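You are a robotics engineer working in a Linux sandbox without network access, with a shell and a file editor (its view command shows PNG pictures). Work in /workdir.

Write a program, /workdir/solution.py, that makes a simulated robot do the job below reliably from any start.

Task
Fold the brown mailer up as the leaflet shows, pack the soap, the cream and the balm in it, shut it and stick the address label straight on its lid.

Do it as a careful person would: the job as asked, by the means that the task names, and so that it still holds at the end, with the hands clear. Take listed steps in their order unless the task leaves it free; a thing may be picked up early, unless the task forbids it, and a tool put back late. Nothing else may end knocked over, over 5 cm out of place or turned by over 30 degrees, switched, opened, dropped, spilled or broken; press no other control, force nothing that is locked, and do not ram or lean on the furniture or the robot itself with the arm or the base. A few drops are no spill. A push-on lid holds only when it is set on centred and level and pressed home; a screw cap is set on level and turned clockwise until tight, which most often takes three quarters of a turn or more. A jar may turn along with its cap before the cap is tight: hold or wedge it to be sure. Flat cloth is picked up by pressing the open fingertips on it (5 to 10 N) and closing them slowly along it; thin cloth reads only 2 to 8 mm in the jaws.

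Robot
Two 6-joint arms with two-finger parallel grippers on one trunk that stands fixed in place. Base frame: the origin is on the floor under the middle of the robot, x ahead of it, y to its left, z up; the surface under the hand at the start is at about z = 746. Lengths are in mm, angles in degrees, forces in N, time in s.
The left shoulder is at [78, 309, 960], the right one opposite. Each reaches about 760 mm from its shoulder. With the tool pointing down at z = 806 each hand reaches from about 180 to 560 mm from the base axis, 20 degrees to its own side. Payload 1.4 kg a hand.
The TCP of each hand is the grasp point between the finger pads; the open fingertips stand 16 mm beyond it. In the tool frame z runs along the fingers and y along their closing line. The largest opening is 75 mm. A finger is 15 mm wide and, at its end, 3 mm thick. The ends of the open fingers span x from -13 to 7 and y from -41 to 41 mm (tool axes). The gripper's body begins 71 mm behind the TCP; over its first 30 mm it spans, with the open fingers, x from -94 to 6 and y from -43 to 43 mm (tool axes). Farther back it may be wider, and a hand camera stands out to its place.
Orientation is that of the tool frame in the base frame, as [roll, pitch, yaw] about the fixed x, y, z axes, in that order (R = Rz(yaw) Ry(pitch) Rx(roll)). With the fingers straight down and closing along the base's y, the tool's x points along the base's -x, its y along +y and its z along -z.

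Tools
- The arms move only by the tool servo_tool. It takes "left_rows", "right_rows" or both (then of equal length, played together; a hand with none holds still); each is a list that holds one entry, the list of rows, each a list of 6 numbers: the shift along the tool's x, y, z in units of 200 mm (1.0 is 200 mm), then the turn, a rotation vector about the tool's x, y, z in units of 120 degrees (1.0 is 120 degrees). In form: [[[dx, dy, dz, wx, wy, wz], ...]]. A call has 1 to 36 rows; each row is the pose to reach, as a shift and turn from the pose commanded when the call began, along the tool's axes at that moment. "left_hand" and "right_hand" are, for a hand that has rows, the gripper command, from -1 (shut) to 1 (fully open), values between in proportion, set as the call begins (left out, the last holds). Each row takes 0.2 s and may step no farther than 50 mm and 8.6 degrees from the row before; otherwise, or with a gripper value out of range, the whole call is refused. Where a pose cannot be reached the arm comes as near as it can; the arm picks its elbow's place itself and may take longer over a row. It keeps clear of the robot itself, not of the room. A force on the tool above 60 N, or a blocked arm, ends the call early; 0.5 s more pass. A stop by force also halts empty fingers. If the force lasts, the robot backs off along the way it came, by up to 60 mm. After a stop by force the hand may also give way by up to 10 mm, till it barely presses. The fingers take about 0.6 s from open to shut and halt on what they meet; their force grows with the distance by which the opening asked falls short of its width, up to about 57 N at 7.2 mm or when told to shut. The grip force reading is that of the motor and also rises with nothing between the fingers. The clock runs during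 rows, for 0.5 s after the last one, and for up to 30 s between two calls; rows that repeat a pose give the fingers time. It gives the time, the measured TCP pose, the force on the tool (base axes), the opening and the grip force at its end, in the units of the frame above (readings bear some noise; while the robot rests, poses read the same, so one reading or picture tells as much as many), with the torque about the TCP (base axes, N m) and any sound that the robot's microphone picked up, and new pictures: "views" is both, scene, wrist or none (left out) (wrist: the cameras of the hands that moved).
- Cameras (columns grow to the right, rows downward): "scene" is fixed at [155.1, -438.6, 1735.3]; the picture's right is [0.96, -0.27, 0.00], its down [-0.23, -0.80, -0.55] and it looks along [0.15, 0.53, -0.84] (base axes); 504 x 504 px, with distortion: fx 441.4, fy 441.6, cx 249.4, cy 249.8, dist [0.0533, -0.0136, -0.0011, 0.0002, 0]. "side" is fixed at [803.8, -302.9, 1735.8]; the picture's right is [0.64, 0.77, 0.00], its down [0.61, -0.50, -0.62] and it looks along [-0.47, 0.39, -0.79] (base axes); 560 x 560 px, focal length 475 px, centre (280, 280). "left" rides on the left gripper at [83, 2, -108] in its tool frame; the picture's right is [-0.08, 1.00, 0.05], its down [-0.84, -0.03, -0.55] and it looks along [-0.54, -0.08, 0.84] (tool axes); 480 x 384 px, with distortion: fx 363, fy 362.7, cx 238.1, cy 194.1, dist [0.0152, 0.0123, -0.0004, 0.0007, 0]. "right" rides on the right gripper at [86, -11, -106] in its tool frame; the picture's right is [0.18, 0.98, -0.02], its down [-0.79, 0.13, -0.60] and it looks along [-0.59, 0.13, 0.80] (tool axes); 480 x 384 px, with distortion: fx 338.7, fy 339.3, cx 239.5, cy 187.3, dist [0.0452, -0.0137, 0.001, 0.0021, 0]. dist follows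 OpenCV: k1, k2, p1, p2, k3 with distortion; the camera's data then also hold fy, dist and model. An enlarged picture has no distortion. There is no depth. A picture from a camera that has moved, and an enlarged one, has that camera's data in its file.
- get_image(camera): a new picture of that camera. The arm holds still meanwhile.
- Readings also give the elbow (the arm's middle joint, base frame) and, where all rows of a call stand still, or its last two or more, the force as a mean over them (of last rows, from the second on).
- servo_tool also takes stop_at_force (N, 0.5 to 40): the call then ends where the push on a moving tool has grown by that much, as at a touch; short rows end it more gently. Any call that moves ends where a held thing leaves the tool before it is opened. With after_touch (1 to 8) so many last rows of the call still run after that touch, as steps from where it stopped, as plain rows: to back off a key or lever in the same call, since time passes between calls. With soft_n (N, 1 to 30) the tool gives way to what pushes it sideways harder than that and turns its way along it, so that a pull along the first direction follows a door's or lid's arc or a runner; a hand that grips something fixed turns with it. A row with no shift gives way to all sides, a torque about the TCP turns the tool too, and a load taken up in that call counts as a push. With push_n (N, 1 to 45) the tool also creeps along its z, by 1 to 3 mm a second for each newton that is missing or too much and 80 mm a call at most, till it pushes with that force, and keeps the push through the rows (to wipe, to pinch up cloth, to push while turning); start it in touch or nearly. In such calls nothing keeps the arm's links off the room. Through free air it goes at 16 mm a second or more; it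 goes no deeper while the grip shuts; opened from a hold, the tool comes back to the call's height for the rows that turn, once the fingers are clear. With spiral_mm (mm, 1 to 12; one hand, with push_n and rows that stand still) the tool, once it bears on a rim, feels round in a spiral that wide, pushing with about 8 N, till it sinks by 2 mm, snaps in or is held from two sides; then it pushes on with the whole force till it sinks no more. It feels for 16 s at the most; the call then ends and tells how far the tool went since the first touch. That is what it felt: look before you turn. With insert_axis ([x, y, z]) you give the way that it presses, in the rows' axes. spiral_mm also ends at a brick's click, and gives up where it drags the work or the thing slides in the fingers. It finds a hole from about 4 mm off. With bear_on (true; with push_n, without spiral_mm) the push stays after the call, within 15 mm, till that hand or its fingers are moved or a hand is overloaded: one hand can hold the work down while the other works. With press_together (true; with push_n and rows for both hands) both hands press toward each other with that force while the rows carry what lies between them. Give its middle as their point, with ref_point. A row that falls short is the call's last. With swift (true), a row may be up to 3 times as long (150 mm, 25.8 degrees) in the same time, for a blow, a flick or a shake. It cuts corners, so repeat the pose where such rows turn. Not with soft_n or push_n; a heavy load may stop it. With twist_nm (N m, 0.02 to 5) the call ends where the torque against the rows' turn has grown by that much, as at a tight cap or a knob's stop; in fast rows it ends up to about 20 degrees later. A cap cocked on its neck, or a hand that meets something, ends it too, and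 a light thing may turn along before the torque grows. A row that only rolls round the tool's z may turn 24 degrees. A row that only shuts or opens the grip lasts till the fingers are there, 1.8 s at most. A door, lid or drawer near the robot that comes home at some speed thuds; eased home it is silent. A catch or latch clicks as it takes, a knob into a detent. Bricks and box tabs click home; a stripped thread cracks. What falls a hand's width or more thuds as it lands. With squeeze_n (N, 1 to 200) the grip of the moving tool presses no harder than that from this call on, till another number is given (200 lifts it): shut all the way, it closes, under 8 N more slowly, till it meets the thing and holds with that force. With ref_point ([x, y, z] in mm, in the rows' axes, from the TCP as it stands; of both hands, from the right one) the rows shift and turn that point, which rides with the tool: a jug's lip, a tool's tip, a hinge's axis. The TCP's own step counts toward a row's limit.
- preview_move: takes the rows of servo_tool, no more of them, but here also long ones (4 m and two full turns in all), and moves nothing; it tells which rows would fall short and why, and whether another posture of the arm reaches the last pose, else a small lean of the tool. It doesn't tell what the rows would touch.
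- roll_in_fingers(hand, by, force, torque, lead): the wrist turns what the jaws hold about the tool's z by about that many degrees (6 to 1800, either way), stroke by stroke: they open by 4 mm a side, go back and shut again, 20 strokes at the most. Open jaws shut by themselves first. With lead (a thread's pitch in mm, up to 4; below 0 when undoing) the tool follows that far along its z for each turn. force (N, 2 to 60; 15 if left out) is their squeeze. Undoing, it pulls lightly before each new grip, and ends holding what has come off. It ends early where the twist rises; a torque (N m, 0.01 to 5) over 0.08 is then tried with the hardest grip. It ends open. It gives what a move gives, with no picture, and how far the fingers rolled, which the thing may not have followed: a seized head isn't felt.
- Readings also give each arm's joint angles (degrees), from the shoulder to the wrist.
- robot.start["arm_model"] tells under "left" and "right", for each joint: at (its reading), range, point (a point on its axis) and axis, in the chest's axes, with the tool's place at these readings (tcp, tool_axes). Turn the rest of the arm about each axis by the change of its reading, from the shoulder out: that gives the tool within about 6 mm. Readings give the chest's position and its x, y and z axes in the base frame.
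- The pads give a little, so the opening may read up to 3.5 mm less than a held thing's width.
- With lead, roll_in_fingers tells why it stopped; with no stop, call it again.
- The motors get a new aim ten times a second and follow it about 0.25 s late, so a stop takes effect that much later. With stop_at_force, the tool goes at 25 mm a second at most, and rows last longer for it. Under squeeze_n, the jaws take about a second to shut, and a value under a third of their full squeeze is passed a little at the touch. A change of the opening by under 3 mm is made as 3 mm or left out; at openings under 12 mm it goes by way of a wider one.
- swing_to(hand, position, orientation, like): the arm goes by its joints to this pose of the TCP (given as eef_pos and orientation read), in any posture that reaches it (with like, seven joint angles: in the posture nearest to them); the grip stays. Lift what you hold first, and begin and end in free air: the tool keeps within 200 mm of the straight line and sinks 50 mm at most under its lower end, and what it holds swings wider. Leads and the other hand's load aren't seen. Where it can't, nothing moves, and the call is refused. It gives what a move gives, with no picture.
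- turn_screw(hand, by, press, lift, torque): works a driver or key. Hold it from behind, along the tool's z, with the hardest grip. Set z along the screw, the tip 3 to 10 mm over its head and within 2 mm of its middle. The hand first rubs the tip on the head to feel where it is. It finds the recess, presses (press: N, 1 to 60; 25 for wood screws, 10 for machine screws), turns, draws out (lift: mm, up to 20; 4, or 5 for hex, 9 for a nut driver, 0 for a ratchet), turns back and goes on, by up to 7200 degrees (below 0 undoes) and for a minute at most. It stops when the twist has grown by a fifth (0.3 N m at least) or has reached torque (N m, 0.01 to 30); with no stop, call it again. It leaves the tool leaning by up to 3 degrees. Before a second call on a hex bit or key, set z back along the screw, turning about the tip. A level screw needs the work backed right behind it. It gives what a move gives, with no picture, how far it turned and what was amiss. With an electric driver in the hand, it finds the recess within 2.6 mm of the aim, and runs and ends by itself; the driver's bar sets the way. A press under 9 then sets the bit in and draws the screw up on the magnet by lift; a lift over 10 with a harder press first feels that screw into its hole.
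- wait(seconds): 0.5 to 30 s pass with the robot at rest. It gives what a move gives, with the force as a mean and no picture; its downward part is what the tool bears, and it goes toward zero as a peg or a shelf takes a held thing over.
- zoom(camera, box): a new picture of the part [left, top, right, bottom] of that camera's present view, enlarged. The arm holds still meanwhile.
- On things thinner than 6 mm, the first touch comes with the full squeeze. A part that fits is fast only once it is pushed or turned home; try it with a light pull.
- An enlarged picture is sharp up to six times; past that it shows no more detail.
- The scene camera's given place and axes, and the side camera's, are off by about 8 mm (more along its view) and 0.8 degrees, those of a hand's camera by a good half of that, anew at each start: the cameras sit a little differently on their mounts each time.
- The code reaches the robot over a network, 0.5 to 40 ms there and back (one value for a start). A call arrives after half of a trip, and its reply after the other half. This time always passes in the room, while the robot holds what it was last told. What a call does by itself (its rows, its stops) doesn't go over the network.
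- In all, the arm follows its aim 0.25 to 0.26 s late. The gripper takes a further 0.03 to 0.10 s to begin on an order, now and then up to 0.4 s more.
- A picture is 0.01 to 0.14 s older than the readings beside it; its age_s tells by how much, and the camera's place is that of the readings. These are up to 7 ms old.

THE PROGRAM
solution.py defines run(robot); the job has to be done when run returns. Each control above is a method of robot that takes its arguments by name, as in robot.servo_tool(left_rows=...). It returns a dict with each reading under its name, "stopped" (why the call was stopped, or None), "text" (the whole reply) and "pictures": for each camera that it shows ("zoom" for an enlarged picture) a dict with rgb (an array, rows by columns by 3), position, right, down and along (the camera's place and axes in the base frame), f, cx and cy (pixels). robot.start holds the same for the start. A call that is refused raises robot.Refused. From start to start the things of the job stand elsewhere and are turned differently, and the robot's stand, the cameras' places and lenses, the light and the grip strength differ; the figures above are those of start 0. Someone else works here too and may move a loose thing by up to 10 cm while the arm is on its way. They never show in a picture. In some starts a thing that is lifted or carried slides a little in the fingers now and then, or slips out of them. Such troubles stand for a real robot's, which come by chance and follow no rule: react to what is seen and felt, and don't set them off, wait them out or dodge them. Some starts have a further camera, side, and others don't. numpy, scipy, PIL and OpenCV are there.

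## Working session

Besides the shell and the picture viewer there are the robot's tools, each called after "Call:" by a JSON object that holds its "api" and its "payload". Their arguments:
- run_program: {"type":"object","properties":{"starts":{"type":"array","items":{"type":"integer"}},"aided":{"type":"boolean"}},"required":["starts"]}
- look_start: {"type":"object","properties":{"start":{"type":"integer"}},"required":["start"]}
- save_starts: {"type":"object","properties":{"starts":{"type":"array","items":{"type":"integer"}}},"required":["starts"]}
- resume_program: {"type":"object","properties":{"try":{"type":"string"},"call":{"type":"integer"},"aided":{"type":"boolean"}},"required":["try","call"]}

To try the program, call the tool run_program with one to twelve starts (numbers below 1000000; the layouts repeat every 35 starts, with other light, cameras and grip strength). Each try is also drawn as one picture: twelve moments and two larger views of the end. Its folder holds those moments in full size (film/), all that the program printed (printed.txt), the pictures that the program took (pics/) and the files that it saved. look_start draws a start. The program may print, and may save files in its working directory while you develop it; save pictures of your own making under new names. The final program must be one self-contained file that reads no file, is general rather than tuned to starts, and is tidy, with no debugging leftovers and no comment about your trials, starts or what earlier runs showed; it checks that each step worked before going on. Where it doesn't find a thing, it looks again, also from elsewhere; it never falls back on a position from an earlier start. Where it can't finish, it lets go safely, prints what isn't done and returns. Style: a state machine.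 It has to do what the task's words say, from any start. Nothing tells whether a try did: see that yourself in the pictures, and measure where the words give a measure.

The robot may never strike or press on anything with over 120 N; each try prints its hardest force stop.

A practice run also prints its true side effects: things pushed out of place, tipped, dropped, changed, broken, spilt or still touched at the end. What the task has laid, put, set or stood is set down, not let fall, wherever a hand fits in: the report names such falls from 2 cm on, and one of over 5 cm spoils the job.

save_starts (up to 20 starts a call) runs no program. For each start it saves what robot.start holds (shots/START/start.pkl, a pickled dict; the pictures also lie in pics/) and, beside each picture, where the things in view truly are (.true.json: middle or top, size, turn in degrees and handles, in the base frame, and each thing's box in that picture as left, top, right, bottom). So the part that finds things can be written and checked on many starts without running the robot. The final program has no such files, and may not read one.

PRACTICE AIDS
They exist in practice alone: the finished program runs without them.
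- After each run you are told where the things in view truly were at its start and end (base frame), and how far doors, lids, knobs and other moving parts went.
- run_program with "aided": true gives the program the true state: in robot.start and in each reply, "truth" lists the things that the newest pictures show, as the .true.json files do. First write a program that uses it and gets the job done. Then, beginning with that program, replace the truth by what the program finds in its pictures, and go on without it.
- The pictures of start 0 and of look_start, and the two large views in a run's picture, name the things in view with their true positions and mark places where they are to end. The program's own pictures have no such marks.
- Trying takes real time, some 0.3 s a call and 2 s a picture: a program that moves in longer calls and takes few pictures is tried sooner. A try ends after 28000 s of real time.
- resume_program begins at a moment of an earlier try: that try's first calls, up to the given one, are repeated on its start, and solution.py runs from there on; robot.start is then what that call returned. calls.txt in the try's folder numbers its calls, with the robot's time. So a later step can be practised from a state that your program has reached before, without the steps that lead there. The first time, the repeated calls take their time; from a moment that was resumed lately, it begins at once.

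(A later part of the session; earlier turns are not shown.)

Call:
{"api": "run_program", "payload": {"starts": [220,221,222,223,224,225,226,227,228,229,230,231], "aided": true}}

```text
start 220: the program ran to its end; ended at 1082 s after 566 calls; force stops 0; side effects: none; picture: runs/098_start220/film.png
truly, at the start (base frame, mm): brown mailer middle [422.0, -1.0, 751.0], turned -112.0 degrees; soap middle [493.0, 435.0, 766.0], turned 11.0 degrees; brown mailer inside top [425.0, -3.0, 753.0], turned -112.0 degrees; cream middle [423.0, 391.0, 766.0], turned 89.0 degrees; balm middle [370.0, 365.0, 765.0], turned 113.0 degrees; address label middle [482.0, -319.0, 825.0], turned -103.0 degrees; label feeder middle [507.0, -325.0, 787.0], turned -103.0 degrees; teal t-shirt middle [446.0, -582.0, 787.0], its own corners (two of the hem, then the upper outer ends) [[451.0, -661.0, 752.0], [435.0, -589.0, 751.0], [535.0, -526.0, 751.0], [367.0, -641.0, 751.0]], the middle of its top edge [453.0, -497.0, 755.0], 19% lying open; brown mailer right inner wall middle [348.0, -186.0, 751.0], turned to 0.0 degrees (shut 90.0, open 0.0); order board middle [419.0, 405.0, 753.0], turned -60.0 degrees; brown mailer right wall top middle [360.0, -154.0, 751.0], turned to 0.0 degrees (shut 90.0, open 0.0); brown mailer right outer wall middle [373.0, -122.0, 751.0], turned to -0.0 degrees (shut 90.0, open 0.0); brown mailer right back ear middle [458.0, -145.0, 751.0], turned to 0.0 degrees (shut 90.0, open 0.0); brown mailer right front ear middle [297.0, -80.0, 751.0], turned to -0.0 degrees (shut 90.0, open 0.0); right drawer of the table middle [500.0, -280.0, 655.0], slid to 0.0 (shut 0.0, open 310.0); brown mailer right lid wing middle [543.0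, -168.0, 751.0], turned to 0.0 degrees (shut 90.0, open 0.0)
truly, at the end (base frame, mm): brown mailer middle [411.0, 26.0, 751.0], turned -98.0 degrees; soap middle [407.0, 22.0, 781.0], turned -95.0 degrees; brown mailer inside top [414.0, 25.0, 753.0], turned -98.0 degrees; cream middle [429.0, 21.0, 763.0], turned -98.0 degrees; balm middle [391.0, 28.0, 762.0], turned 82.0 degrees; address label middle [415.0, 26.0, 814.0], turned -99.0 degrees; order board middle [419.0, 405.0, 753.0], turned -60.0 degrees; teal t-shirt middle [446.0, -582.0, 787.0], its own corners (two of the hem, then the upper outer ends) [[451.0, -661.0, 752.0], [435.0, -589.0, 751.0], [535.0, -526.0, 751.0], [367.0, -641.0, 751.0]], the middle of its top edge [453.0, -497.0, 755.0], 19% lying open; label feeder middle [507.0, -325.0, 787.0], turned -103.0 degrees; brown mailer left front ear middle [393.0, 124.0, 782.0], turned to 89.5 degrees (shut 90.0, open 0.0); brown mailer left wall top middle [424.0, 120.0, 815.0], turned to 80.4 degrees (shut 90.0, open 0.0); brown mailer left outer wall middle [425.0, 123.0, 783.0], turned to 89.6 degrees (shut 90.0, open 0.0); brown mailer left inner wall middle [424.0, 116.0, 785.0], turned to 98.9 degrees (shut 90.0, open 0.0); brown mailer left lid wing middle [424.0, 110.0, 789.0], turned to 93.0 degrees (shut 90.0, open 0.0); brown mailer left back ear middle [455.0, 115.0, 781.0], turned to 89.5 degrees (shut 90.0, open 0.0); brown mailer right wall top middle [397.0, -68.0, 815.0], turned to 80.2 degrees (shut 90.0, open 0.0)
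truly, parts that move: brown mailer right inner wall turns from 90 (shut) to 0 (open) degrees: 0 at the start, -0.2 to 109.8 on the way, 99.1 at the end; brown mailer right wall top turns from 90 (shut) to 0 (open) degrees: 0 at the start, 0 to 98.7 on the way, 80.2 at the end; brown mailer right outer wall turns from 90 (shut) to 0 (open) degrees: -0 at the start, -0 to 90.6 on the way, 89.6 at the end; brown mailer right back ear turns from 90 (shut) to 0 (open) degrees: 0 at the start, -30.8 to 164.5 on the way, 89.5 at the end; brown mailer right front ear turns from 90 (shut) to 0 (open) degrees: -0 at the start, -42.5 to 164.6 on the way, 89.5 at the end; right drawer of the table slides from 0 (shut) to 310 (open) mm: 0 at the start, 0 to 0 on the way, 0 at the end; brown mailer right lid wing turns from 90 (shut) to 0 (open) degrees: 0 at the start, 0 to 162.9 on the way, 94.6 at the end; brown mailer left front ear turns from 90 (shut) to 0 (open) degrees: -0 at the start, -42.5 to 166.6 on the way, 89.5 at the end
The mailer is packed, shut and labelled.

start 221: the program ran to its end; ended at 1042 s after 574 calls; force stops 0; side effects: order cream broken; picture: runs/098_start221/film.png
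truly, at the start (base frame, mm): brown mailer middle [422.0, 157.0, 752.0], turned -119.0 degrees; soap middle [383.0, 454.0, 765.0], turned 90.0 degrees; brown mailer inside top [426.0, 155.0, 753.0], turned -119.0 degrees; cream middle [475.0, 484.0, 766.0], turned -91.0 degrees; balm middle [542.0, 491.0, 765.0], turned 98.0 degrees; address label middle [353.0, -322.0, 825.0], turned -90.0 degrees; brown mailer left front ear middle [405.0, 304.0, 752.0], turned to -0.0 degrees (shut 90.0, open 0.0); brown mailer right inner wall middle [325.0, -17.0, 752.0], turned to 0.0 degrees (shut 90.0, open 0.0); brown mailer right wall top middle [342.0, 13.0, 752.0], turned to 0.0 degrees (shut 90.0, open 0.0); brown mailer right front ear middle [288.0, 94.0, 752.0], turned to -0.0 degrees (shut 90.0, open 0.0); brown mailer right outer wall middle [359.0, 43.0, 752.0], turned to -0.0 degrees (shut 90.0, open 0.0); brown mailer front wall middle [346.0, 199.0, 752.0], turned to 0.0 degrees (shut 90.0, open 0.0); brown mailer left outer wall middle [486.0, 270.0, 752.0], turned to -0.0 degrees (shut 90.0, open 0.0); brown mailer left wall top middle [503.0, 300.0, 752.0], turned to 0.0 degrees (shut 90.0, open 0.0); order board middle [461.0, 479.0, 753.0], turned 114.0 degrees; brown mailer left inner wall middle [520.0, 330.0, 752.0], turned to 0.0 degrees (shut 90.0, open 0.0)
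truly, at the end (base frame, mm): brown mailer middle [352.0, 23.0, 752.0], turned -90.0 degrees; soap middle [346.0, 25.0, 780.0], turned -88.0 degrees; brown mailer inside top [356.0, 23.0, 753.0], turned -90.0 degrees; cream middle [366.0, 25.0, 762.0], turned 91.0 degrees; balm middle [331.0, 25.0, 762.0], turned -89.0 degrees; address label middle [353.0, -322.0, 825.0], turned -90.0 degrees; brown mailer left lid wing middle [393.0, 108.0, 872.0], turned to 95.0 degrees (shut 90.0, open 0.0); brown mailer tuck flap middle [407.0, 23.0, 948.0], turned to 35.2 degrees (shut 90.0, open 0.0); brown mailer left wall top middle [353.0, 118.0, 815.0], turned to 81.6 degrees (shut 90.0, open 0.0); brown mailer lid middle [415.0, 23.0, 869.0], turned to -5.1 degrees (shut 90.0, open 0.0); brown mailer left front ear middle [322.0, 118.0, 781.0], turned to 89.5 degrees (shut 90.0, open 0.0); brown mailer left inner wall middle [353.0, 115.0, 785.0], turned to 97.7 degrees (shut 90.0, open 0.0); brown mailer left outer wall middle [353.0, 122.0, 783.0], turned to 89.6 degrees (shut 90.0, open 0.0); brown mailer left back ear middle [385.0, 118.0, 782.0], turned to 89.5 degrees (shut 90.0, open 0.0); brown mailer front wall middle [296.0, 23.0, 783.0], turned to 90.6 degrees (shut 90.0, open 0.0); teal t-shirt middle [341.0, -556.0, 787.0], its own corners (two of the hem, then the upper outer ends) [[341.0, -635.0, 752.0], [329.0, -562.0, 751.0], [433.0, -506.0, 751.0], [259.0, -611.0, 751.0]], the middle of its top edge [353.0, -472.0, 755.0], 19% lying open
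truly, parts that move: brown mailer left front ear turns from 90 (shut) to 0 (open) degrees: -0 at the start, -27.8 to 164.9 on the way, 89.5 at the end; brown mailer right inner wall turns from 90 (shut) to 0 (open) degrees: 0 at the start, 0 to 104.5 on the way, 98.1 at the end; brown mailer right wall top turns from 90 (shut) to 0 (open) degrees: 0 at the start, -0.4 to 98.2 on the way, 81.2 at the end; brown mailer right front ear turns from 90 (shut) to 0 (open) degrees: -0 at the start, -27.8 to 163.2 on the way, 89.9 at the end; brown mailer right outer wall turns from 90 (shut) to 0 (open) degrees: -0 at the start, -0 to 90.5 on the way, 89.6 at the end; brown mailer front wall turns from 90 (shut) to 0 (open) degrees: 0 at the start, 0 to 148.3 on the way, 90.6 at the end; brown mailer left outer wall turns from 90 (shut) to 0 (open) degrees: -0 at the start, -0 to 90.6 on the way, 89.6 at the end; brown mailer left wall top turns from 90 (shut) to 0 (open) degrees: 0 at the start, 0 to 98 on the way, 81.6 at the end
lid: the left hand has no room for its move
reopen: the left hand has no room for its move
reopen: the left hand has no room for its move
reopen: the left hand has no room for its move
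reopen: the left hand has no room for its move
reopen: the left hand has no room for its move

start 222: the program ran to its end; ended at 1081 s after 559 calls; force stops 0; side effects: none; picture: runs/098_start222/film.png
truly, at the start (base frame, mm): brown mailer middle [456.0, -34.0, 748.0], turned -69.0 degrees; soap middle [529.0, 409.0, 762.0], turned 45.0 degrees; brown mailer inside top [459.0, -32.0, 749.0], turned -69.0 degrees; cream middle [531.0, 305.0, 761.0], turned 13.0 degrees; balm middle [562.0, 228.0, 762.0], turned 23.0 degrees; address label middle [506.0, -427.0, 822.0], turned -80.0 degrees; brown mailer front wall middle [374.0, -65.0, 748.0], turned to 0.0 degrees (shut 90.0, open 0.0); brown mailer left front ear middle [332.0, 48.0, 748.0], turned to -0.0 degrees (shut 90.0, open 0.0); brown mailer right front ear middle [417.0, -177.0, 748.0], turned to -0.0 degrees (shut 90.0, open 0.0); brown mailer left outer wall middle [410.0, 88.0, 748.0], turned to -0.0 degrees (shut 90.0, open 0.0); brown mailer right outer wall middle [501.0, -155.0, 748.0], turned to -0.0 degrees (shut 90.0, open 0.0); brown mailer left wall top middle [397.0, 121.0, 748.0], turned to 0.0 degrees (shut 90.0, open 0.0); brown mailer right wall top middle [514.0, -188.0, 748.0], turned to 0.0 degrees (shut 90.0, open 0.0); brown mailer left inner wall middle [385.0, 153.0, 748.0], turned to 0.0 degrees (shut 90.0, open 0.0); brown mailer back wall middle [538.0, -3.0, 748.0], turned to -0.0 degrees (shut 90.0, open 0.0); brown mailer right inner wall middle [526.0, -220.0, 748.0], turned to 0.0 degrees (shut 90.0, open 0.0)
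truly, at the end (base frame, mm): brown mailer middle [415.0, 13.0, 748.0], turned -90.0 degrees; soap middle [405.0, 14.0, 777.0], turned -88.0 degrees; brown mailer inside top [419.0, 13.0, 749.0], turned -90.0 degrees; cream middle [433.0, 12.0, 758.0], turned -92.0 degrees; balm middle [392.0, 10.0, 759.0], turned -88.0 degrees; address label middle [421.0, 13.0, 811.0], turned -90.0 degrees; label feeder middle [532.0, -423.0, 784.0], turned -80.0 degrees; teal t-shirt middle [445.0, -668.0, 783.0], its own corners (two of the hem, then the upper outer ends) [[446.0, -747.0, 748.0], [434.0, -674.0, 748.0], [537.0, -617.0, 747.0], [363.0, -723.0, 747.0]], the middle of its top edge [456.0, -584.0, 751.0], 19% lying open; order board middle [555.0, 323.0, 749.0], turned 10.0 degrees; brown mailer left wall top middle [416.0, 108.0, 812.0], turned to 79.6 degrees (shut 90.0, open 0.0); brown mailer left front ear middle [384.0, 108.0, 778.0], turned to 89.5 degrees (shut 90.0, open 0.0); brown mailer left outer wall middle [416.0, 111.0, 780.0], turned to 89.7 degrees (shut 90.0, open 0.0); brown mailer right wall top middle [415.0, -82.0, 812.0], turned to 78.7 degrees (shut 90.0, open 0.0); brown mailer right front ear middle [383.0, -82.0, 778.0], turned to 89.5 degrees (shut 90.0, open 0.0); brown mailer left inner wall middle [416.0, 104.0, 781.0], turned to 99.6 degrees (shut 90.0, open 0.0); brown mailer left lid wing middle [417.0, 97.0, 786.0], turned to 97.3 degrees (shut 90.0, open 0.0)
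truly, parts that move: brown mailer front wall turns from 90 (shut) to 0 (open) degrees: 0 at the start, 0 to 148.1 on the way, 89.4 at the end; brown mailer left front ear turns from 90 (shut) to 0 (open) degrees: -0 at the start, -27.8 to 164.4 on the way, 89.5 at the end; brown mailer right front ear turns from 90 (shut) to 0 (open) degrees: -0 at the start, -27.8 to 159.7 on the way, 89.5 at the end; brown mailer left outer wall turns from 90 (shut) to 0 (open) degrees: -0 at the start, -0 to 90.6 on the way, 89.7 at the end; brown mailer right outer wall turns from 90 (shut) to 0 (open) degrees: -0 at the start, -0.3 to 90.5 on the way, 89.7 at the end; brown mailer left wall top turns from 90 (shut) to 0 (open) degrees: 0 at the start, -0.6 to 98.9 on the way, 79.6 at the end; brown mailer right wall top turns from 90 (shut) to 0 (open) degrees: 0 at the start, 0 to 98.8 on the way, 78.7 at the end; brown mailer left inner wall turns from 90 (shut) to 0 (open) degrees: 0 at the start, -0.5 to 110.3 on the way, 99.6 at the end
The mailer is packed, shut and labelled.

start 223: the program ran to its end; ended at 1127 s after 586 calls; force stops 0; side effects: none; picture: runs/098_start223/film.png
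truly, at the start (base frame, mm): brown mailer middle [460.0, -99.0, 757.0], turned -151.0 degrees; soap middle [492.0, 472.0, 770.0], turned -82.0 degrees; brown mailer inside top [462.0, -103.0, 758.0], turned -151.0 degrees; cream middle [463.0, 401.0, 770.0], turned 163.0 degrees; balm middle [428.0, 335.0, 770.0], turned 60.0 degrees; address label middle [416.0, -419.0, 831.0], turned -75.0 degrees; label feeder middle [441.0, -412.0, 793.0], turned -75.0 degrees; teal t-shirt middle [383.0, -616.0, 792.0], its own corners (two of the hem, then the upper outer ends) [[378.0, -695.0, 757.0], [371.0, -621.0, 757.0], [479.0, -572.0, 756.0], [298.0, -665.0, 756.0]], the middle of its top edge [401.0, -533.0, 760.0], 19% lying open; brown mailer right lid wing middle [448.0, -306.0, 757.0], turned to 0.0 degrees (shut 90.0, open 0.0); brown mailer right back ear middle [396.0, -233.0, 757.0], turned to 0.0 degrees (shut 90.0, open 0.0); brown mailer right inner wall middle [285.0, -195.0, 757.0], turned to 0.0 degrees (shut 90.0, open 0.0); brown mailer right wall top middle [315.0, -179.0, 757.0], turned to -0.0 degrees (shut 90.0, open 0.0); brown mailer right outer wall middle [346.0, -162.0, 757.0], turned to -0.0 degrees (shut 90.0, open 0.0); brown mailer front wall middle [417.0, -22.0, 757.0], turned to 0.0 degrees (shut 90.0, open 0.0); brown mailer right front ear middle [313.0, -81.0, 757.0], turned to -0.0 degrees (shut 90.0, open 0.0); brown mailer left front ear middle [523.0, 34.0, 757.0], turned to -0.0 degrees (shut 90.0, open 0.0)
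truly, at the end (base frame, mm): brown mailer middle [427.0, 14.0, 757.0], turned -66.0 degrees; soap middle [416.0, 11.0, 785.0], turned 117.0 degrees; brown mailer inside top [430.0, 16.0, 758.0], turned -66.0 degrees; cream middle [441.0, 23.0, 767.0], turned 115.0 degrees; balm middle [404.0, 6.0, 767.0], turned -64.0 degrees; address label middle [430.0, 14.0, 819.0], turned -66.0 degrees; label feeder middle [441.0, -412.0, 793.0], turned -75.0 degrees; teal t-shirt middle [383.0, -616.0, 792.0], its own corners (two of the hem, then the upper outer ends) [[378.0, -695.0, 757.0], [371.0, -621.0, 757.0], [479.0, -572.0, 756.0], [298.0, -665.0, 756.0]], the middle of its top edge [401.0, -533.0, 760.0], 19% lying open; order board middle [463.0, 399.0, 758.0], turned -7.0 degrees; right drawer of the table middle [475.0, -324.0, 660.0], slid to 0.0 (shut 0.0, open 310.0); brown mailer left wall top middle [387.0, 101.0, 821.0], turned to 80.5 degrees (shut 90.0, open 0.0); brown mailer left outer wall middle [386.0, 104.0, 789.0], turned to 89.6 degrees (shut 90.0, open 0.0); left drawer of the table middle [445.0, 278.0, 660.0], slid to 60.5 (shut 0.0, open 310.0); brown mailer left back ear middle [415.0, 113.0, 787.0], turned to 89.5 degrees (shut 90.0, open 0.0); brown mailer left front ear middle [358.0, 87.0, 787.0], turned to 89.5 degrees (shut 90.0, open 0.0); brown mailer left inner wall middle [389.0, 97.0, 790.0], turned to 98.8 degrees (shut 90.0, open 0.0)
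truly, parts that move: brown mailer right lid wing turns from 90 (shut) to 0 (open) degrees: 0 at the start, 0 to 165.4 on the way, 96.4 at the end; brown mailer right back ear turns from 90 (shut) to 0 (open) degrees: 0 at the start, -66.8 to 163.4 on the way, 89.5 at the end; brown mailer right inner wall turns from 90 (shut) to 0 (open) degrees: 0 at the start, -0.3 to 110.2 on the way, 98.7 at the end; brown mailer right wall top turns from 90 (shut) to 0 (open) degrees: -0 at the start, -0 to 98.6 on the way, 80.6 at the end; brown mailer right outer wall turns from 90 (shut) to 0 (open) degrees: -0 at the start, -0 to 90.6 on the way, 89.6 at the end; brown mailer front wall turns from 90 (shut) to 0 (open) degrees: 0 at the start, 0 to 151.4 on the way, 89.4 at the end; brown mailer right front ear turns from 90 (shut) to 0 (open) degrees: -0 at the start, -39.8 to 162.8 on the way, 89.5 at the end; brown mailer left front ear turns from 90 (shut) to 0 (open) degrees: -0 at the start, -18.8 to 165.8 on the way, 89.5 at the end
The mailer is packed, shut and labelled.

start 224: the program ran to its end; ended at 1037 s after 546 calls; force stops 0; side effects: none; picture: runs/098_start224/film.png
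truly, at the start (base frame, mm): brown mailer middle [425.0, -149.0, 749.0], turned -77.0 degrees; soap middle [388.0, 312.0, 762.0], turned 88.0 degrees; brown mailer inside top [429.0, -148.0, 750.0], turned -77.0 degrees; cream middle [442.0, 364.0, 762.0], turned -44.0 degrees; balm middle [515.0, 387.0, 763.0], turned 25.0 degrees; address label middle [381.0, -447.0, 823.0], turned -112.0 degrees; brown mailer front wall middle [340.0, -169.0, 749.0], turned to 0.0 degrees (shut 90.0, open 0.0); brown mailer left front ear middle [313.0, -52.0, 749.0], turned to -0.0 degrees (shut 90.0, open 0.0); brown mailer left inner wall middle [379.0, 45.0, 749.0], turned to 0.0 degrees (shut 90.0, open 0.0); brown mailer right front ear middle [369.0, -286.0, 749.0], turned to -0.0 degrees (shut 90.0, open 0.0); brown mailer left outer wall middle [395.0, -23.0, 749.0], turned to -0.0 degrees (shut 90.0, open 0.0); brown mailer left wall top middle [387.0, 11.0, 749.0], turned to 0.0 degrees (shut 90.0, open 0.0); brown mailer right outer wall middle [455.0, -276.0, 749.0], turned to -0.0 degrees (shut 90.0, open 0.0); brown mailer back wall middle [511.0, -129.0, 749.0], turned to -0.0 degrees (shut 90.0, open 0.0); brown mailer left back ear middle [482.0, -12.0, 749.0], turned to 0.0 degrees (shut 90.0, open 0.0); brown mailer right wall top middle [463.0, -309.0, 749.0], turned to 0.0 degrees (shut 90.0, open 0.0)
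truly, at the end (base frame, mm): brown mailer middle [410.0, 17.0, 749.0], turned -90.0 degrees; soap middle [401.0, 17.0, 777.0], turned -87.0 degrees; brown mailer inside top [414.0, 17.0, 750.0], turned -90.0 degrees; cream middle [425.0, 16.0, 759.0], turned -90.0 degrees; balm middle [386.0, 16.0, 759.0], turned -89.0 degrees; address label middle [412.0, 17.0, 811.0], turned -89.0 degrees; label feeder middle [405.0, -456.0, 785.0], turned -112.0 degrees; order board middle [452.0, 346.0, 751.0], turned 132.0 degrees; teal t-shirt middle [292.0, -677.0, 784.0], its own corners (two of the hem, then the upper outer ends) [[285.0, -756.0, 749.0], [280.0, -683.0, 749.0], [388.0, -636.0, 748.0], [205.0, -724.0, 748.0]], the middle of its top edge [311.0, -595.0, 752.0], 19% lying open; brown mailer left wall top middle [410.0, 112.0, 812.0], turned to 81.0 degrees (shut 90.0, open 0.0); brown mailer left front ear middle [378.0, 112.0, 779.0], turned to 89.5 degrees (shut 90.0, open 0.0); washcloth middle [503.0, -655.0, 769.0], its own corners [[488.0, -702.0, 750.0], [566.0, -620.0, 750.0], [470.0, -632.0, 787.0], [405.0, -717.0, 750.0]], 28% lying open; brown mailer left outer wall middle [410.0, 115.0, 781.0], turned to 89.6 degrees (shut 90.0, open 0.0); brown mailer left inner wall middle [410.0, 108.0, 782.0], turned to 98.3 degrees (shut 90.0, open 0.0); brown mailer left lid wing middle [411.0, 102.0, 786.0], turned to 95.4 degrees (shut 90.0, open 0.0); brown mailer right wall top middle [411.0, -78.0, 813.0], turned to 80.5 degrees (shut 90.0, open 0.0)
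truly, parts that move: brown mailer front wall turns from 90 (shut) to 0 (open) degrees: 0 at the start, 0 to 148.6 on the way, 89.4 at the end; brown mailer left front ear turns from 90 (shut) to 0 (open) degrees: -0 at the start, -28.3 to 165.4 on the way, 89.5 at the end; brown mailer left inner wall turns from 90 (shut) to 0 (open) degrees: 0 at the start, 0 to 109.6 on the way, 98.3 at the end; brown mailer right front ear turns from 90 (shut) to 0 (open) degrees: -0 at the start, -28.3 to 165.8 on the way, 89.5 at the end; brown mailer left outer wall turns from 90 (shut) to 0 (open) degrees: -0 at the start, -0 to 90.6 on the way, 89.6 at the end; brown mailer left wall top turns from 90 (shut) to 0 (open) degrees: 0 at the start, 0 to 98.4 on the way, 81 at the end; brown mailer right outer wall turns from 90 (shut) to 0 (open) degrees: -0 at the start, -0 to 90.6 on the way, 89.6 at the end; brown mailer back wall turns from 90 (shut) to 0 (open) degrees: -0 at the start, -0.3 to 149.8 on the way, 91 at the end
The mailer is packed, shut and labelled.

start 225: the program ran to its end; ended at 1063 s after 548 calls; force stops 0; side effects: order cream broken; picture: runs/098_start225/film.png
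truly, at the start (base frame, mm): brown mailer middle [475.0, 45.0, 758.0], turned -72.0 degrees; soap middle [484.0, 372.0, 772.0], turned 83.0 degrees; brown mailer inside top [479.0, 46.0, 759.0], turned -72.0 degrees; cream middle [557.0, 443.0, 771.0], turned -29.0 degrees; balm middle [610.0, 507.0, 771.0], turned -12.0 degrees; address label middle [454.0, -439.0, 832.0], turned -91.0 degrees; brown mailer front wall middle [392.0, 18.0, 758.0], turned to 0.0 degrees (shut 90.0, open 0.0); brown mailer right front ear middle [429.0, -96.0, 758.0], turned to -0.0 degrees (shut 90.0, open 0.0); brown mailer left front ear middle [356.0, 133.0, 758.0], turned to -0.0 degrees (shut 90.0, open 0.0); brown mailer right outer wall middle [515.0, -79.0, 758.0], turned to -0.0 degrees (shut 90.0, open 0.0); brown mailer left outer wall middle [436.0, 169.0, 758.0], turned to -0.0 degrees (shut 90.0, open 0.0); brown mailer right wall top middle [526.0, -112.0, 758.0], turned to 0.0 degrees (shut 90.0, open 0.0); brown mailer left wall top middle [425.0, 202.0, 758.0], turned to 0.0 degrees (shut 90.0, open 0.0); brown mailer right inner wall middle [536.0, -145.0, 758.0], turned to 0.0 degrees (shut 90.0, open 0.0); brown mailer left inner wall middle [415.0, 235.0, 758.0], turned to 0.0 degrees (shut 90.0, open 0.0); brown mailer back wall middle [559.0, 72.0, 758.0], turned to -0.0 degrees (shut 90.0, open 0.0)
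truly, at the end (base frame, mm): brown mailer middle [406.0, 5.0, 758.0], turned -91.0 degrees; soap middle [400.0, 5.0, 787.0], turned -91.0 degrees; brown mailer inside top [410.0, 5.0, 759.0], turned -91.0 degrees; cream middle [421.0, 3.0, 768.0], turned -92.0 degrees; balm middle [385.0, 5.0, 768.0], turned -91.0 degrees; address label middle [425.0, 2.0, 821.0], turned -91.0 degrees; label feeder middle [480.0, -440.0, 794.0], turned -91.0 degrees; teal t-shirt middle [383.0, -631.0, 793.0], its own corners (two of the hem, then the upper outer ends) [[377.0, -710.0, 758.0], [371.0, -637.0, 758.0], [480.0, -589.0, 757.0], [297.0, -679.0, 757.0]], the middle of its top edge [402.0, -549.0, 761.0], 19% lying open; order board middle [565.0, 428.0, 759.0], turned 136.0 degrees; brown mailer left wall top middle [408.0, 100.0, 822.0], turned to 80.6 degrees (shut 90.0, open 0.0); brown mailer left front ear middle [376.0, 101.0, 788.0], turned to 89.5 degrees (shut 90.0, open 0.0); brown mailer left outer wall middle [408.0, 103.0, 790.0], turned to 89.6 degrees (shut 90.0, open 0.0); brown mailer right wall top middle [404.0, -90.0, 821.0], turned to 81.1 degrees (shut 90.0, open 0.0); brown mailer left inner wall middle [408.0, 96.0, 791.0], turned to 98.7 degrees (shut 90.0, open 0.0); brown mailer right front ear middle [372.0, -90.0, 788.0], turned to 89.5 degrees (shut 90.0, open 0.0); brown mailer left lid wing middle [409.0, 89.0, 795.0], turned to 96.3 degrees (shut 90.0, open 0.0)
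truly, parts that move: brown mailer front wall turns from 90 (shut) to 0 (open) degrees: 0 at the start, -0.1 to 160.5 on the way, 89.4 at the end; brown mailer right front ear turns from 90 (shut) to 0 (open) degrees: -0 at the start, -71.8 to 164.3 on the way, 89.5 at the end; brown mailer left front ear turns from 90 (shut) to 0 (open) degrees: -0 at the start, -71.8 to 163.2 on the way, 89.5 at the end; brown mailer right outer wall turns from 90 (shut) to 0 (open) degrees: -0 at the start, -0.6 to 90.6 on the way, 89.6 at the end; brown mailer left outer wall turns from 90 (shut) to 0 (open) degrees: -0 at the start, -0 to 90.6 on the way, 89.6 at the end; brown mailer right wall top turns from 90 (shut) to 0 (open) degrees: 0 at the start, 0 to 99 on the way, 81.1 at the end; brown mailer left wall top turns from 90 (shut) to 0 (open) degrees: 0 at the start, -0.4 to 98.2 on the way, 80.6 at the end; brown mailer right inner wall turns from 90 (shut) to 0 (open) degrees: 0 at the start, -0.1 to 99.9 on the way, 98.2 at the end
Not done: the carton of the cream has been dented; the label is not straight in the middle of the lid

start 226: the program ran to its end; ended at 1023 s after 541 calls; force stops 0; side effects: none; picture: runs/098_start226/film.png
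truly, at the start (base frame, mm): brown mailer middle [314.0, -2.0, 757.0], turned -78.0 degrees; soap middle [401.0, 388.0, 771.0], turned 76.0 degrees; brown mailer inside top [318.0, -1.0, 759.0], turned -78.0 degrees; cream middle [306.0, 416.0, 771.0], turned -57.0 degrees; balm middle [227.0, 423.0, 770.0], turned 139.0 degrees; address label middle [416.0, -330.0, 831.0], turned -88.0 degrees; brown mailer front wall middle [228.0, -21.0, 757.0], turned to -0.0 degrees (shut 90.0, open 0.0); brown mailer right front ear middle [255.0, -138.0, 757.0], turned to -0.0 degrees (shut 90.0, open 0.0); brown mailer left inner wall middle [271.0, 192.0, 757.0], turned to 0.0 degrees (shut 90.0, open 0.0); brown mailer right outer wall middle [341.0, -129.0, 757.0], turned to -0.0 degrees (shut 90.0, open 0.0); brown mailer left wall top middle [279.0, 159.0, 757.0], turned to 0.0 degrees (shut 90.0, open 0.0); brown mailer back wall middle [400.0, 17.0, 757.0], turned to -0.0 degrees (shut 90.0, open 0.0); brown mailer right wall top middle [349.0, -163.0, 757.0], turned to 0.0 degrees (shut 90.0, open 0.0); order board middle [303.0, 416.0, 759.0], turned -104.0 degrees; brown mailer right back ear middle [424.0, -101.0, 757.0], turned to 0.0 degrees (shut 90.0, open 0.0); brown mailer left outer wall middle [286.0, 125.0, 757.0], turned to -0.0 degrees (shut 90.0, open 0.0)
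truly, at the end (base frame, mm): brown mailer middle [423.0, 16.0, 757.0], turned -91.0 degrees; soap middle [417.0, 17.0, 787.0], turned -91.0 degrees; brown mailer inside top [427.0, 16.0, 759.0], turned -91.0 degrees; cream middle [439.0, 18.0, 768.0], turned -91.0 degrees; balm middle [402.0, 18.0, 768.0], turned 89.0 degrees; address label middle [426.0, 17.0, 820.0], turned -90.0 degrees; order board middle [303.0, 416.0, 759.0], turned -104.0 degrees; label feeder middle [442.0, -330.0, 793.0], turned -88.0 degrees; teal t-shirt middle [408.0, -571.0, 793.0], its own corners (two of the hem, then the upper outer ends) [[417.0, -649.0, 757.0], [397.0, -578.0, 757.0], [495.0, -511.0, 757.0], [332.0, -634.0, 757.0]], the middle of its top edge [411.0, -486.0, 761.0], 19% lying open; brown mailer left wall top middle [425.0, 112.0, 821.0], turned to 81.3 degrees (shut 90.0, open 0.0); brown mailer left front ear middle [394.0, 112.0, 788.0], turned to 89.5 degrees (shut 90.0, open 0.0); brown mailer left outer wall middle [425.0, 115.0, 789.0], turned to 89.6 degrees (shut 90.0, open 0.0); brown mailer left inner wall middle [425.0, 108.0, 790.0], turned to 98.0 degrees (shut 90.0, open 0.0); brown mailer left lid wing middle [426.0, 102.0, 795.0], turned to 93.7 degrees (shut 90.0, open 0.0); brown mailer right wall top middle [422.0, -79.0, 821.0], turned to 81.6 degrees (shut 90.0, open 0.0); brown mailer right front ear middle [390.0, -78.0, 788.0], turned to 89.8 degrees (shut 90.0, open 0.0)
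truly, parts that move: brown mailer front wall turns from 90 (shut) to 0 (open) degrees: -0 at the start, -0 to 148.4 on the way, 89.5 at the end; brown mailer right front ear turns from 90 (shut) to 0 (open) degrees: -0 at the start, -27.8 to 164.5 on the way, 89.8 at the end; brown mailer left inner wall turns from 90 (shut) to 0 (open) degrees: 0 at the start, -0.4 to 109.6 on the way, 98 at the end; brown mailer right outer wall turns from 90 (shut) to 0 (open) degrees: -0 at the start, -0 to 90.6 on the way, 89.6 at the end; brown mailer left wall top turns from 90 (shut) to 0 (open) degrees: 0 at the start, -0.4 to 98.4 on the way, 81.3 at the end; brown mailer back wall turns from 90 (shut) to 0 (open) degrees: -0 at the start, -1.3 to 150.1 on the way, 90.9 at the end; brown mailer right wall top turns from 90 (shut) to 0 (open) degrees: 0 at the start, 0 to 98.8 on the way, 81.6 at the end; brown mailer right back ear turns from 90 (shut) to 0 (open) degrees: 0 at the start, -34.1 to 163.6 on the way, 89.6 at the end
The mailer is packed, shut and labelled.

start 227: the program ran to its end; ended at 1071 s after 557 calls; force stops 0; side effects: none; picture: runs/098_start227/film.png
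truly, at the start (base frame, mm): brown mailer middle [466.0, -68.0, 758.0], turned -129.0 degrees; soap middle [497.0, 419.0, 772.0], turned 4.0 degrees; brown mailer inside top [469.0, -70.0, 759.0], turned -129.0 degrees; cream middle [483.0, 329.0, 772.0], turned -149.0 degrees; balm middle [473.0, 260.0, 771.0], turned -9.0 degrees; address label middle [401.0, -457.0, 832.0], turned -75.0 degrees; label feeder middle [426.0, -450.0, 794.0], turned -75.0 degrees; brown mailer left front ear middle [474.0, 80.0, 758.0], turned to -0.0 degrees (shut 90.0, open 0.0); order board middle [481.0, 339.0, 760.0], turned -3.0 degrees; brown mailer front wall middle [398.0, -13.0, 758.0], turned to 0.0 degrees (shut 90.0, open 0.0); teal t-shirt middle [368.0, -656.0, 793.0], its own corners (two of the hem, then the upper outer ends) [[359.0, -735.0, 758.0], [356.0, -661.0, 758.0], [466.0, -617.0, 758.0], [280.0, -700.0, 758.0]], the middle of its top edge [390.0, -574.0, 761.0], 19% lying open; brown mailer left outer wall middle [548.0, 33.0, 758.0], turned to -0.0 degrees (shut 90.0, open 0.0); brown mailer left wall top middle [570.0, 60.0, 758.0], turned to 0.0 degrees (shut 90.0, open 0.0); brown mailer right inner wall middle [341.0, -223.0, 758.0], turned to 0.0 degrees (shut 90.0, open 0.0); brown mailer left inner wall middle [591.0, 87.0, 758.0], turned to 0.0 degrees (shut 90.0, open 0.0); brown mailer right wall top middle [363.0, -196.0, 758.0], turned to 0.0 degrees (shut 90.0, open 0.0)
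truly, at the end (base frame, mm): brown mailer middle [419.0, 15.0, 758.0], turned -47.0 degrees; soap middle [413.0, 14.0, 787.0], turned -47.0 degrees; brown mailer inside top [422.0, 18.0, 759.0], turned -47.0 degrees; cream middle [437.0, 31.0, 769.0], turned 130.0 degrees; balm middle [402.0, 6.0, 768.0], turned -47.0 degrees; address label middle [419.0, 16.0, 821.0], turned -47.0 degrees; label feeder middle [426.0, -450.0, 794.0], turned -75.0 degrees; teal t-shirt middle [368.0, -656.0, 793.0], its own corners (two of the hem, then the upper outer ends) [[359.0, -735.0, 758.0], [356.0, -661.0, 758.0], [466.0, -617.0, 758.0], [280.0, -700.0, 758.0]], the middle of its top edge [390.0, -574.0, 761.0], 19% lying open; order board middle [481.0, 339.0, 760.0], turned -3.0 degrees; right drawer of the table middle [425.0, -364.0, 662.0], slid to 50.5 (shut 0.0, open 310.0); brown mailer left wall top middle [354.0, 85.0, 822.0], turned to 81.7 degrees (shut 90.0, open 0.0); brown mailer left back ear middle [376.0, 106.0, 788.0], turned to 89.5 degrees (shut 90.0, open 0.0); brown mailer left outer wall middle [351.0, 87.0, 790.0], turned to 89.6 degrees (shut 90.0, open 0.0); brown mailer left inner wall middle [356.0, 82.0, 791.0], turned to 97.6 degrees (shut 90.0, open 0.0); brown mailer left lid wing middle [362.0, 78.0, 796.0], turned to 95.2 degrees (shut 90.0, open 0.0); brown mailer left front ear middle [331.0, 63.0, 788.0], turned to 89.5 degrees (shut 90.0, open 0.0)
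truly, parts that move: brown mailer left front ear turns from 90 (shut) to 0 (open) degrees: -0 at the start, -31.7 to 165.2 on the way, 89.5 at the end; brown mailer front wall turns from 90 (shut) to 0 (open) degrees: 0 at the start, 0 to 150.1 on the way, 89.5 at the end; brown mailer left outer wall turns from 90 (shut) to 0 (open) degrees: -0 at the start, -0 to 90.6 on the way, 89.6 at the end; brown mailer left wall top turns from 90 (shut) to 0 (open) degrees: 0 at the start, 0 to 98.8 on the way, 81.7 at the end; brown mailer right inner wall turns from 90 (shut) to 0 (open) degrees: 0 at the start, 0 to 108.5 on the way, 97.9 at the end; brown mailer left inner wall turns from 90 (shut) to 0 (open) degrees: 0 at the start, 0 to 108.8 on the way, 97.6 at the end; brown mailer right wall top turns from 90 (shut) to 0 (open) degrees: 0 at the start, 0 to 98.7 on the way, 81.4 at the end; brown mailer right back ear turns from 90 (shut) to 0 (open) degrees: 0 at the start, -33.5 to 158.6 on the way, 89.5 at the end
The mailer is packed, shut and labelled.

start 228: the program ran to its end; ended at 1100 s after 555 calls; force stops 0; side effects: none; picture: runs/098_start228/film.png
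truly, at the start (base frame, mm): brown mailer middle [459.0, 63.0, 750.0], turned -119.0 degrees; soap middle [468.0, 531.0, 763.0], turned 107.0 degrees; brown mailer inside top [462.0, 61.0, 751.0], turned -119.0 degrees; cream middle [485.0, 451.0, 764.0], turned -150.0 degrees; balm middle [529.0, 373.0, 764.0], turned 99.0 degrees; address label middle [392.0, -375.0, 823.0], turned -119.0 degrees; brown mailer right front ear middle [324.0, 1.0, 750.0], turned to -0.0 degrees (shut 90.0, open 0.0); brown mailer right wall top middle [378.0, -81.0, 750.0], turned to 0.0 degrees (shut 90.0, open 0.0); brown mailer right inner wall middle [361.0, -111.0, 750.0], turned to 0.0 degrees (shut 90.0, open 0.0); brown mailer right outer wall middle [395.0, -51.0, 750.0], turned to -0.0 degrees (shut 90.0, open 0.0); brown mailer front wall middle [382.0, 106.0, 750.0], turned to 0.0 degrees (shut 90.0, open 0.0); brown mailer right back ear middle [475.0, -84.0, 750.0], turned to 0.0 degrees (shut 90.0, open 0.0); brown mailer back wall middle [535.0, 20.0, 750.0], turned to -0.0 degrees (shut 90.0, open 0.0); brown mailer right lid wing middle [557.0, -119.0, 750.0], turned to 0.0 degrees (shut 90.0, open 0.0); brown mailer left front ear middle [442.0, 210.0, 750.0], turned to -0.0 degrees (shut 90.0, open 0.0); brown mailer left outer wall middle [522.0, 176.0, 750.0], turned to -0.0 degrees (shut 90.0, open 0.0)
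truly, at the end (base frame, mm): brown mailer middle [413.0, 26.0, 750.0], turned -91.0 degrees; soap middle [405.0, 30.0, 779.0], turned -92.0 degrees; brown mailer inside top [417.0, 26.0, 751.0], turned -91.0 degrees; cream middle [431.0, 29.0, 760.0], turned 88.0 degrees; balm middle [391.0, 27.0, 761.0], turned 89.0 degrees; address label middle [416.0, 26.0, 812.0], turned -90.0 degrees; label feeder middle [415.0, -388.0, 786.0], turned -119.0 degrees; teal t-shirt middle [347.0, -590.0, 785.0], its own corners (two of the hem, then the upper outer ends) [[344.0, -670.0, 750.0], [335.0, -596.0, 749.0], [442.0, -544.0, 749.0], [263.0, -642.0, 749.0]], the middle of its top edge [363.0, -507.0, 753.0], 19% lying open; order board middle [507.0, 453.0, 751.0], turned 11.0 degrees; brown mailer left wall top middle [415.0, 121.0, 813.0], turned to 81.1 degrees (shut 90.0, open 0.0); brown mailer left front ear middle [383.0, 122.0, 780.0], turned to 89.5 degrees (shut 90.0, open 0.0); washcloth middle [557.0, -558.0, 770.0], its own corners [[545.0, -605.0, 751.0], [619.0, -520.0, 751.0], [523.0, -536.0, 787.0], [462.0, -625.0, 751.0]], 28% lying open; brown mailer left outer wall middle [415.0, 125.0, 781.0], turned to 89.6 degrees (shut 90.0, open 0.0); brown mailer left inner wall middle [415.0, 118.0, 783.0], turned to 98.2 degrees (shut 90.0, open 0.0); brown mailer left lid wing middle [416.0, 113.0, 787.0], turned to 90.7 degrees (shut 90.0, open 0.0); brown mailer left back ear middle [446.0, 121.0, 779.0], turned to 89.5 degrees (shut 90.0, open 0.0)
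truly, parts that move: brown mailer right front ear turns from 90 (shut) to 0 (open) degrees: -0 at the start, -19.6 to 160.2 on the way, 89.5 at the end; brown mailer right wall top turns from 90 (shut) to 0 (open) degrees: 0 at the start, -0.2 to 98.8 on the way, 81.9 at the end; brown mailer right inner wall turns from 90 (shut) to 0 (open) degrees: 0 at the start, -0.2 to 108.6 on the way, 97.4 at the end; brown mailer right outer wall turns from 90 (shut) to 0 (open) degrees: -0 at the start, -0 to 90.5 on the way, 89.6 at the end; brown mailer front wall turns from 90 (shut) to 0 (open) degrees: 0 at the start, -0.4 to 145.9 on the way, 89.4 at the end; brown mailer right back ear turns from 90 (shut) to 0 (open) degrees: 0 at the start, -22.7 to 157.4 on the way, 89.5 at the end; brown mailer back wall turns from 90 (shut) to 0 (open) degrees: -0 at the start, -0.3 to 147.3 on the way, 91 at the end; brown mailer right lid wing turns from 90 (shut) to 0 (open) degrees: 0 at the start, -0.1 to 167.5 on the way, 96.8 at the end
The mailer is packed, shut and labelled.

start 229: the program ran to its end; ended at 1032 s after 516 calls; force stops 0; side effects: order balm broken; picture: runs/098_start229/film.png
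truly, at the start (base frame, mm): brown mailer middle [391.0, 2.0, 749.0], turned -143.0 degrees; soap middle [422.0, 281.0, 762.0], turned 15.0 degrees; brown mailer inside top [393.0, -1.0, 750.0], turned -143.0 degrees; cream middle [493.0, 302.0, 762.0], turned 94.0 degrees; balm middle [561.0, 362.0, 762.0], turned 8.0 degrees; address label middle [329.0, -423.0, 822.0], turned -86.0 degrees; brown mailer left front ear middle [434.0, 144.0, 749.0], turned to -0.0 degrees (shut 90.0, open 0.0); brown mailer right outer wall middle [287.0, -76.0, 749.0], turned to -0.0 degrees (shut 90.0, open 0.0); brown mailer right wall top middle [259.0, -97.0, 749.0], turned to 0.0 degrees (shut 90.0, open 0.0); brown mailer front wall middle [338.0, 72.0, 749.0], turned to 0.0 degrees (shut 90.0, open 0.0); brown mailer right inner wall middle [232.0, -118.0, 749.0], turned to 0.0 degrees (shut 90.0, open 0.0); brown mailer right front ear middle [243.0, -1.0, 749.0], turned to -0.0 degrees (shut 90.0, open 0.0); brown mailer right back ear middle [347.0, -139.0, 749.0], turned to 0.0 degrees (shut 90.0, open 0.0); brown mailer left outer wall middle [494.0, 81.0, 749.0], turned to -0.0 degrees (shut 90.0, open 0.0); order board middle [493.0, 328.0, 750.0], turned 123.0 degrees; brown mailer left wall top middle [522.0, 102.0, 749.0], turned to 0.0 degrees (shut 90.0, open 0.0)
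truly, at the end (base frame, mm): brown mailer middle [434.0, 27.0, 749.0], turned -59.0 degrees; soap middle [430.0, 23.0, 778.0], turned -64.0 degrees; brown mailer inside top [437.0, 29.0, 750.0], turned -59.0 degrees; cream middle [449.0, 37.0, 760.0], turned 117.0 degrees; balm middle [413.0, 17.0, 759.0], turned -64.0 degrees; address label middle [436.0, 31.0, 811.0], turned -59.0 degrees; label feeder middle [355.0, -422.0, 785.0], turned -86.0 degrees; teal t-shirt middle [309.0, -652.0, 784.0], its own corners (two of the hem, then the upper outer ends) [[307.0, -732.0, 749.0], [297.0, -658.0, 749.0], [403.0, -605.0, 748.0], [226.0, -705.0, 748.0]], the middle of its top edge [323.0, -569.0, 752.0], 19% lying open; order board middle [493.0, 328.0, 750.0], turned 123.0 degrees; left drawer of the table middle [344.0, 243.0, 652.0], slid to 51.3 (shut 0.0, open 310.0); brown mailer left wall top middle [385.0, 109.0, 812.0], turned to 81.2 degrees (shut 90.0, open 0.0); washcloth middle [518.0, -617.0, 769.0], its own corners [[507.0, -664.0, 750.0], [579.0, -578.0, 750.0], [484.0, -596.0, 787.0], [424.0, -685.0, 750.0]], 28% lying open; brown mailer left outer wall middle [384.0, 112.0, 781.0], turned to 89.6 degrees (shut 90.0, open 0.0); brown mailer left back ear middle [412.0, 125.0, 779.0], turned to 89.6 degrees (shut 90.0, open 0.0); brown mailer left inner wall middle [387.0, 106.0, 782.0], turned to 98.0 degrees (shut 90.0, open 0.0); brown mailer left front ear middle [358.0, 93.0, 779.0], turned to 89.5 degrees (shut 90.0, open 0.0)
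truly, parts that move: brown mailer left front ear turns from 90 (shut) to 0 (open) degrees: -0 at the start, -14.5 to 165.9 on the way, 89.5 at the end; brown mailer right outer wall turns from 90 (shut) to 0 (open) degrees: -0 at the start, -0 to 90.5 on the way, 89.6 at the end; brown mailer right wall top turns from 90 (shut) to 0 (open) degrees: 0 at the start, 0 to 98.8 on the way, 80.8 at the end; brown mailer front wall turns from 90 (shut) to 0 (open) degrees: 0 at the start, -0.6 to 143.9 on the way, 89.5 at the end; brown mailer right inner wall turns from 90 (shut) to 0 (open) degrees: 0 at the start, -0.5 to 106.7 on the way, 98.4 at the end; brown mailer right front ear turns from 90 (shut) to 0 (open) degrees: -0 at the start, -14.6 to 163.7 on the way, 89.7 at the end; brown mailer right back ear turns from 90 (shut) to 0 (open) degrees: 0 at the start, -18.1 to 159.1 on the way, 89.5 at the end; brown mailer left outer wall turns from 90 (shut) to 0 (open) degrees: -0 at the start, -0 to 90.7 on the way, 89.6 at the end
Not done: the carton of the balm has been dented

start 230: the program ran to its end; ended at 715 s after 403 calls; force stops 0; side effects: order front is still touched; picture: runs/098_start230/film.png
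truly, at the start (base frame, mm): brown mailer middle [331.0, 84.0, 757.0], turned -127.0 degrees; soap middle [469.0, 439.0, 770.0], turned -121.0 degrees; brown mailer inside top [334.0, 82.0, 759.0], turned -127.0 degrees; cream middle [494.0, 528.0, 770.0], turned 170.0 degrees; balm middle [528.0, 571.0, 771.0], turned -15.0 degrees; address label middle [313.0, -273.0, 831.0], turned -101.0 degrees; brown mailer right outer wall middle [254.0, -20.0, 757.0], turned to -0.0 degrees (shut 90.0, open 0.0); brown mailer right wall top middle [233.0, -48.0, 757.0], turned to 0.0 degrees (shut 90.0, open 0.0); brown mailer right front ear middle [190.0, 39.0, 757.0], turned to -0.0 degrees (shut 90.0, open 0.0); brown mailer right back ear middle [329.0, -64.0, 757.0], turned to 0.0 degrees (shut 90.0, open 0.0); brown mailer right inner wall middle [213.0, -76.0, 757.0], turned to 0.0 degrees (shut 90.0, open 0.0); brown mailer front wall middle [261.0, 136.0, 757.0], turned to 0.0 degrees (shut 90.0, open 0.0); brown mailer back wall middle [402.0, 32.0, 757.0], turned to -0.0 degrees (shut 90.0, open 0.0); brown mailer right lid wing middle [406.0, -109.0, 757.0], turned to 0.0 degrees (shut 90.0, open 0.0); brown mailer lid middle [471.0, -20.0, 757.0], turned to -0.0 degrees (shut 90.0, open 0.0); brown mailer left outer wall middle [408.0, 189.0, 757.0], turned to -0.0 degrees (shut 90.0, open 0.0)
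truly, at the end (base frame, mm): brown mailer middle [403.0, 73.0, 758.0], turned -85.0 degrees; soap middle [469.0, 439.0, 770.0], turned -121.0 degrees; brown mailer inside top [407.0, 74.0, 759.0], turned -85.0 degrees; cream middle [494.0, 528.0, 770.0], turned 170.0 degrees; balm middle [528.0, 571.0, 771.0], turned -15.0 degrees; address label middle [313.0, -273.0, 831.0], turned -101.0 degrees; brown mailer front wall middle [346.0, 68.0, 789.0], turned to 90.0 degrees (shut 90.0, open 0.0); brown mailer right front ear middle [352.0, -51.0, 788.0], turned to -11.9 degrees (shut 90.0, open 0.0); brown mailer right outer wall middle [415.0, -56.0, 758.0], turned to 0.2 degrees (shut 90.0, open 0.0); brown mailer back wall middle [462.0, 79.0, 789.0], turned to 84.2 degrees (shut 90.0, open 0.0); brown mailer left lid wing middle [439.0, 182.0, 875.0], turned to 39.1 degrees (shut 90.0, open 0.0); brown mailer right wall top middle [418.0, -91.0, 758.0], turned to 1.1 degrees (shut 90.0, open 0.0); brown mailer right back ear middle [478.0, -40.0, 787.0], turned to -11.3 degrees (shut 90.0, open 0.0); brown mailer left inner wall middle [392.0, 182.0, 822.0], turned to 72.6 degrees (shut 90.0, open 0.0); brown mailer lid middle [463.0, 79.0, 875.0], turned to 7.8 degrees (shut 90.0, open 0.0); brown mailer left front ear middle [363.0, 164.0, 788.0], turned to 92.0 degrees (shut 90.0, open 0.0)
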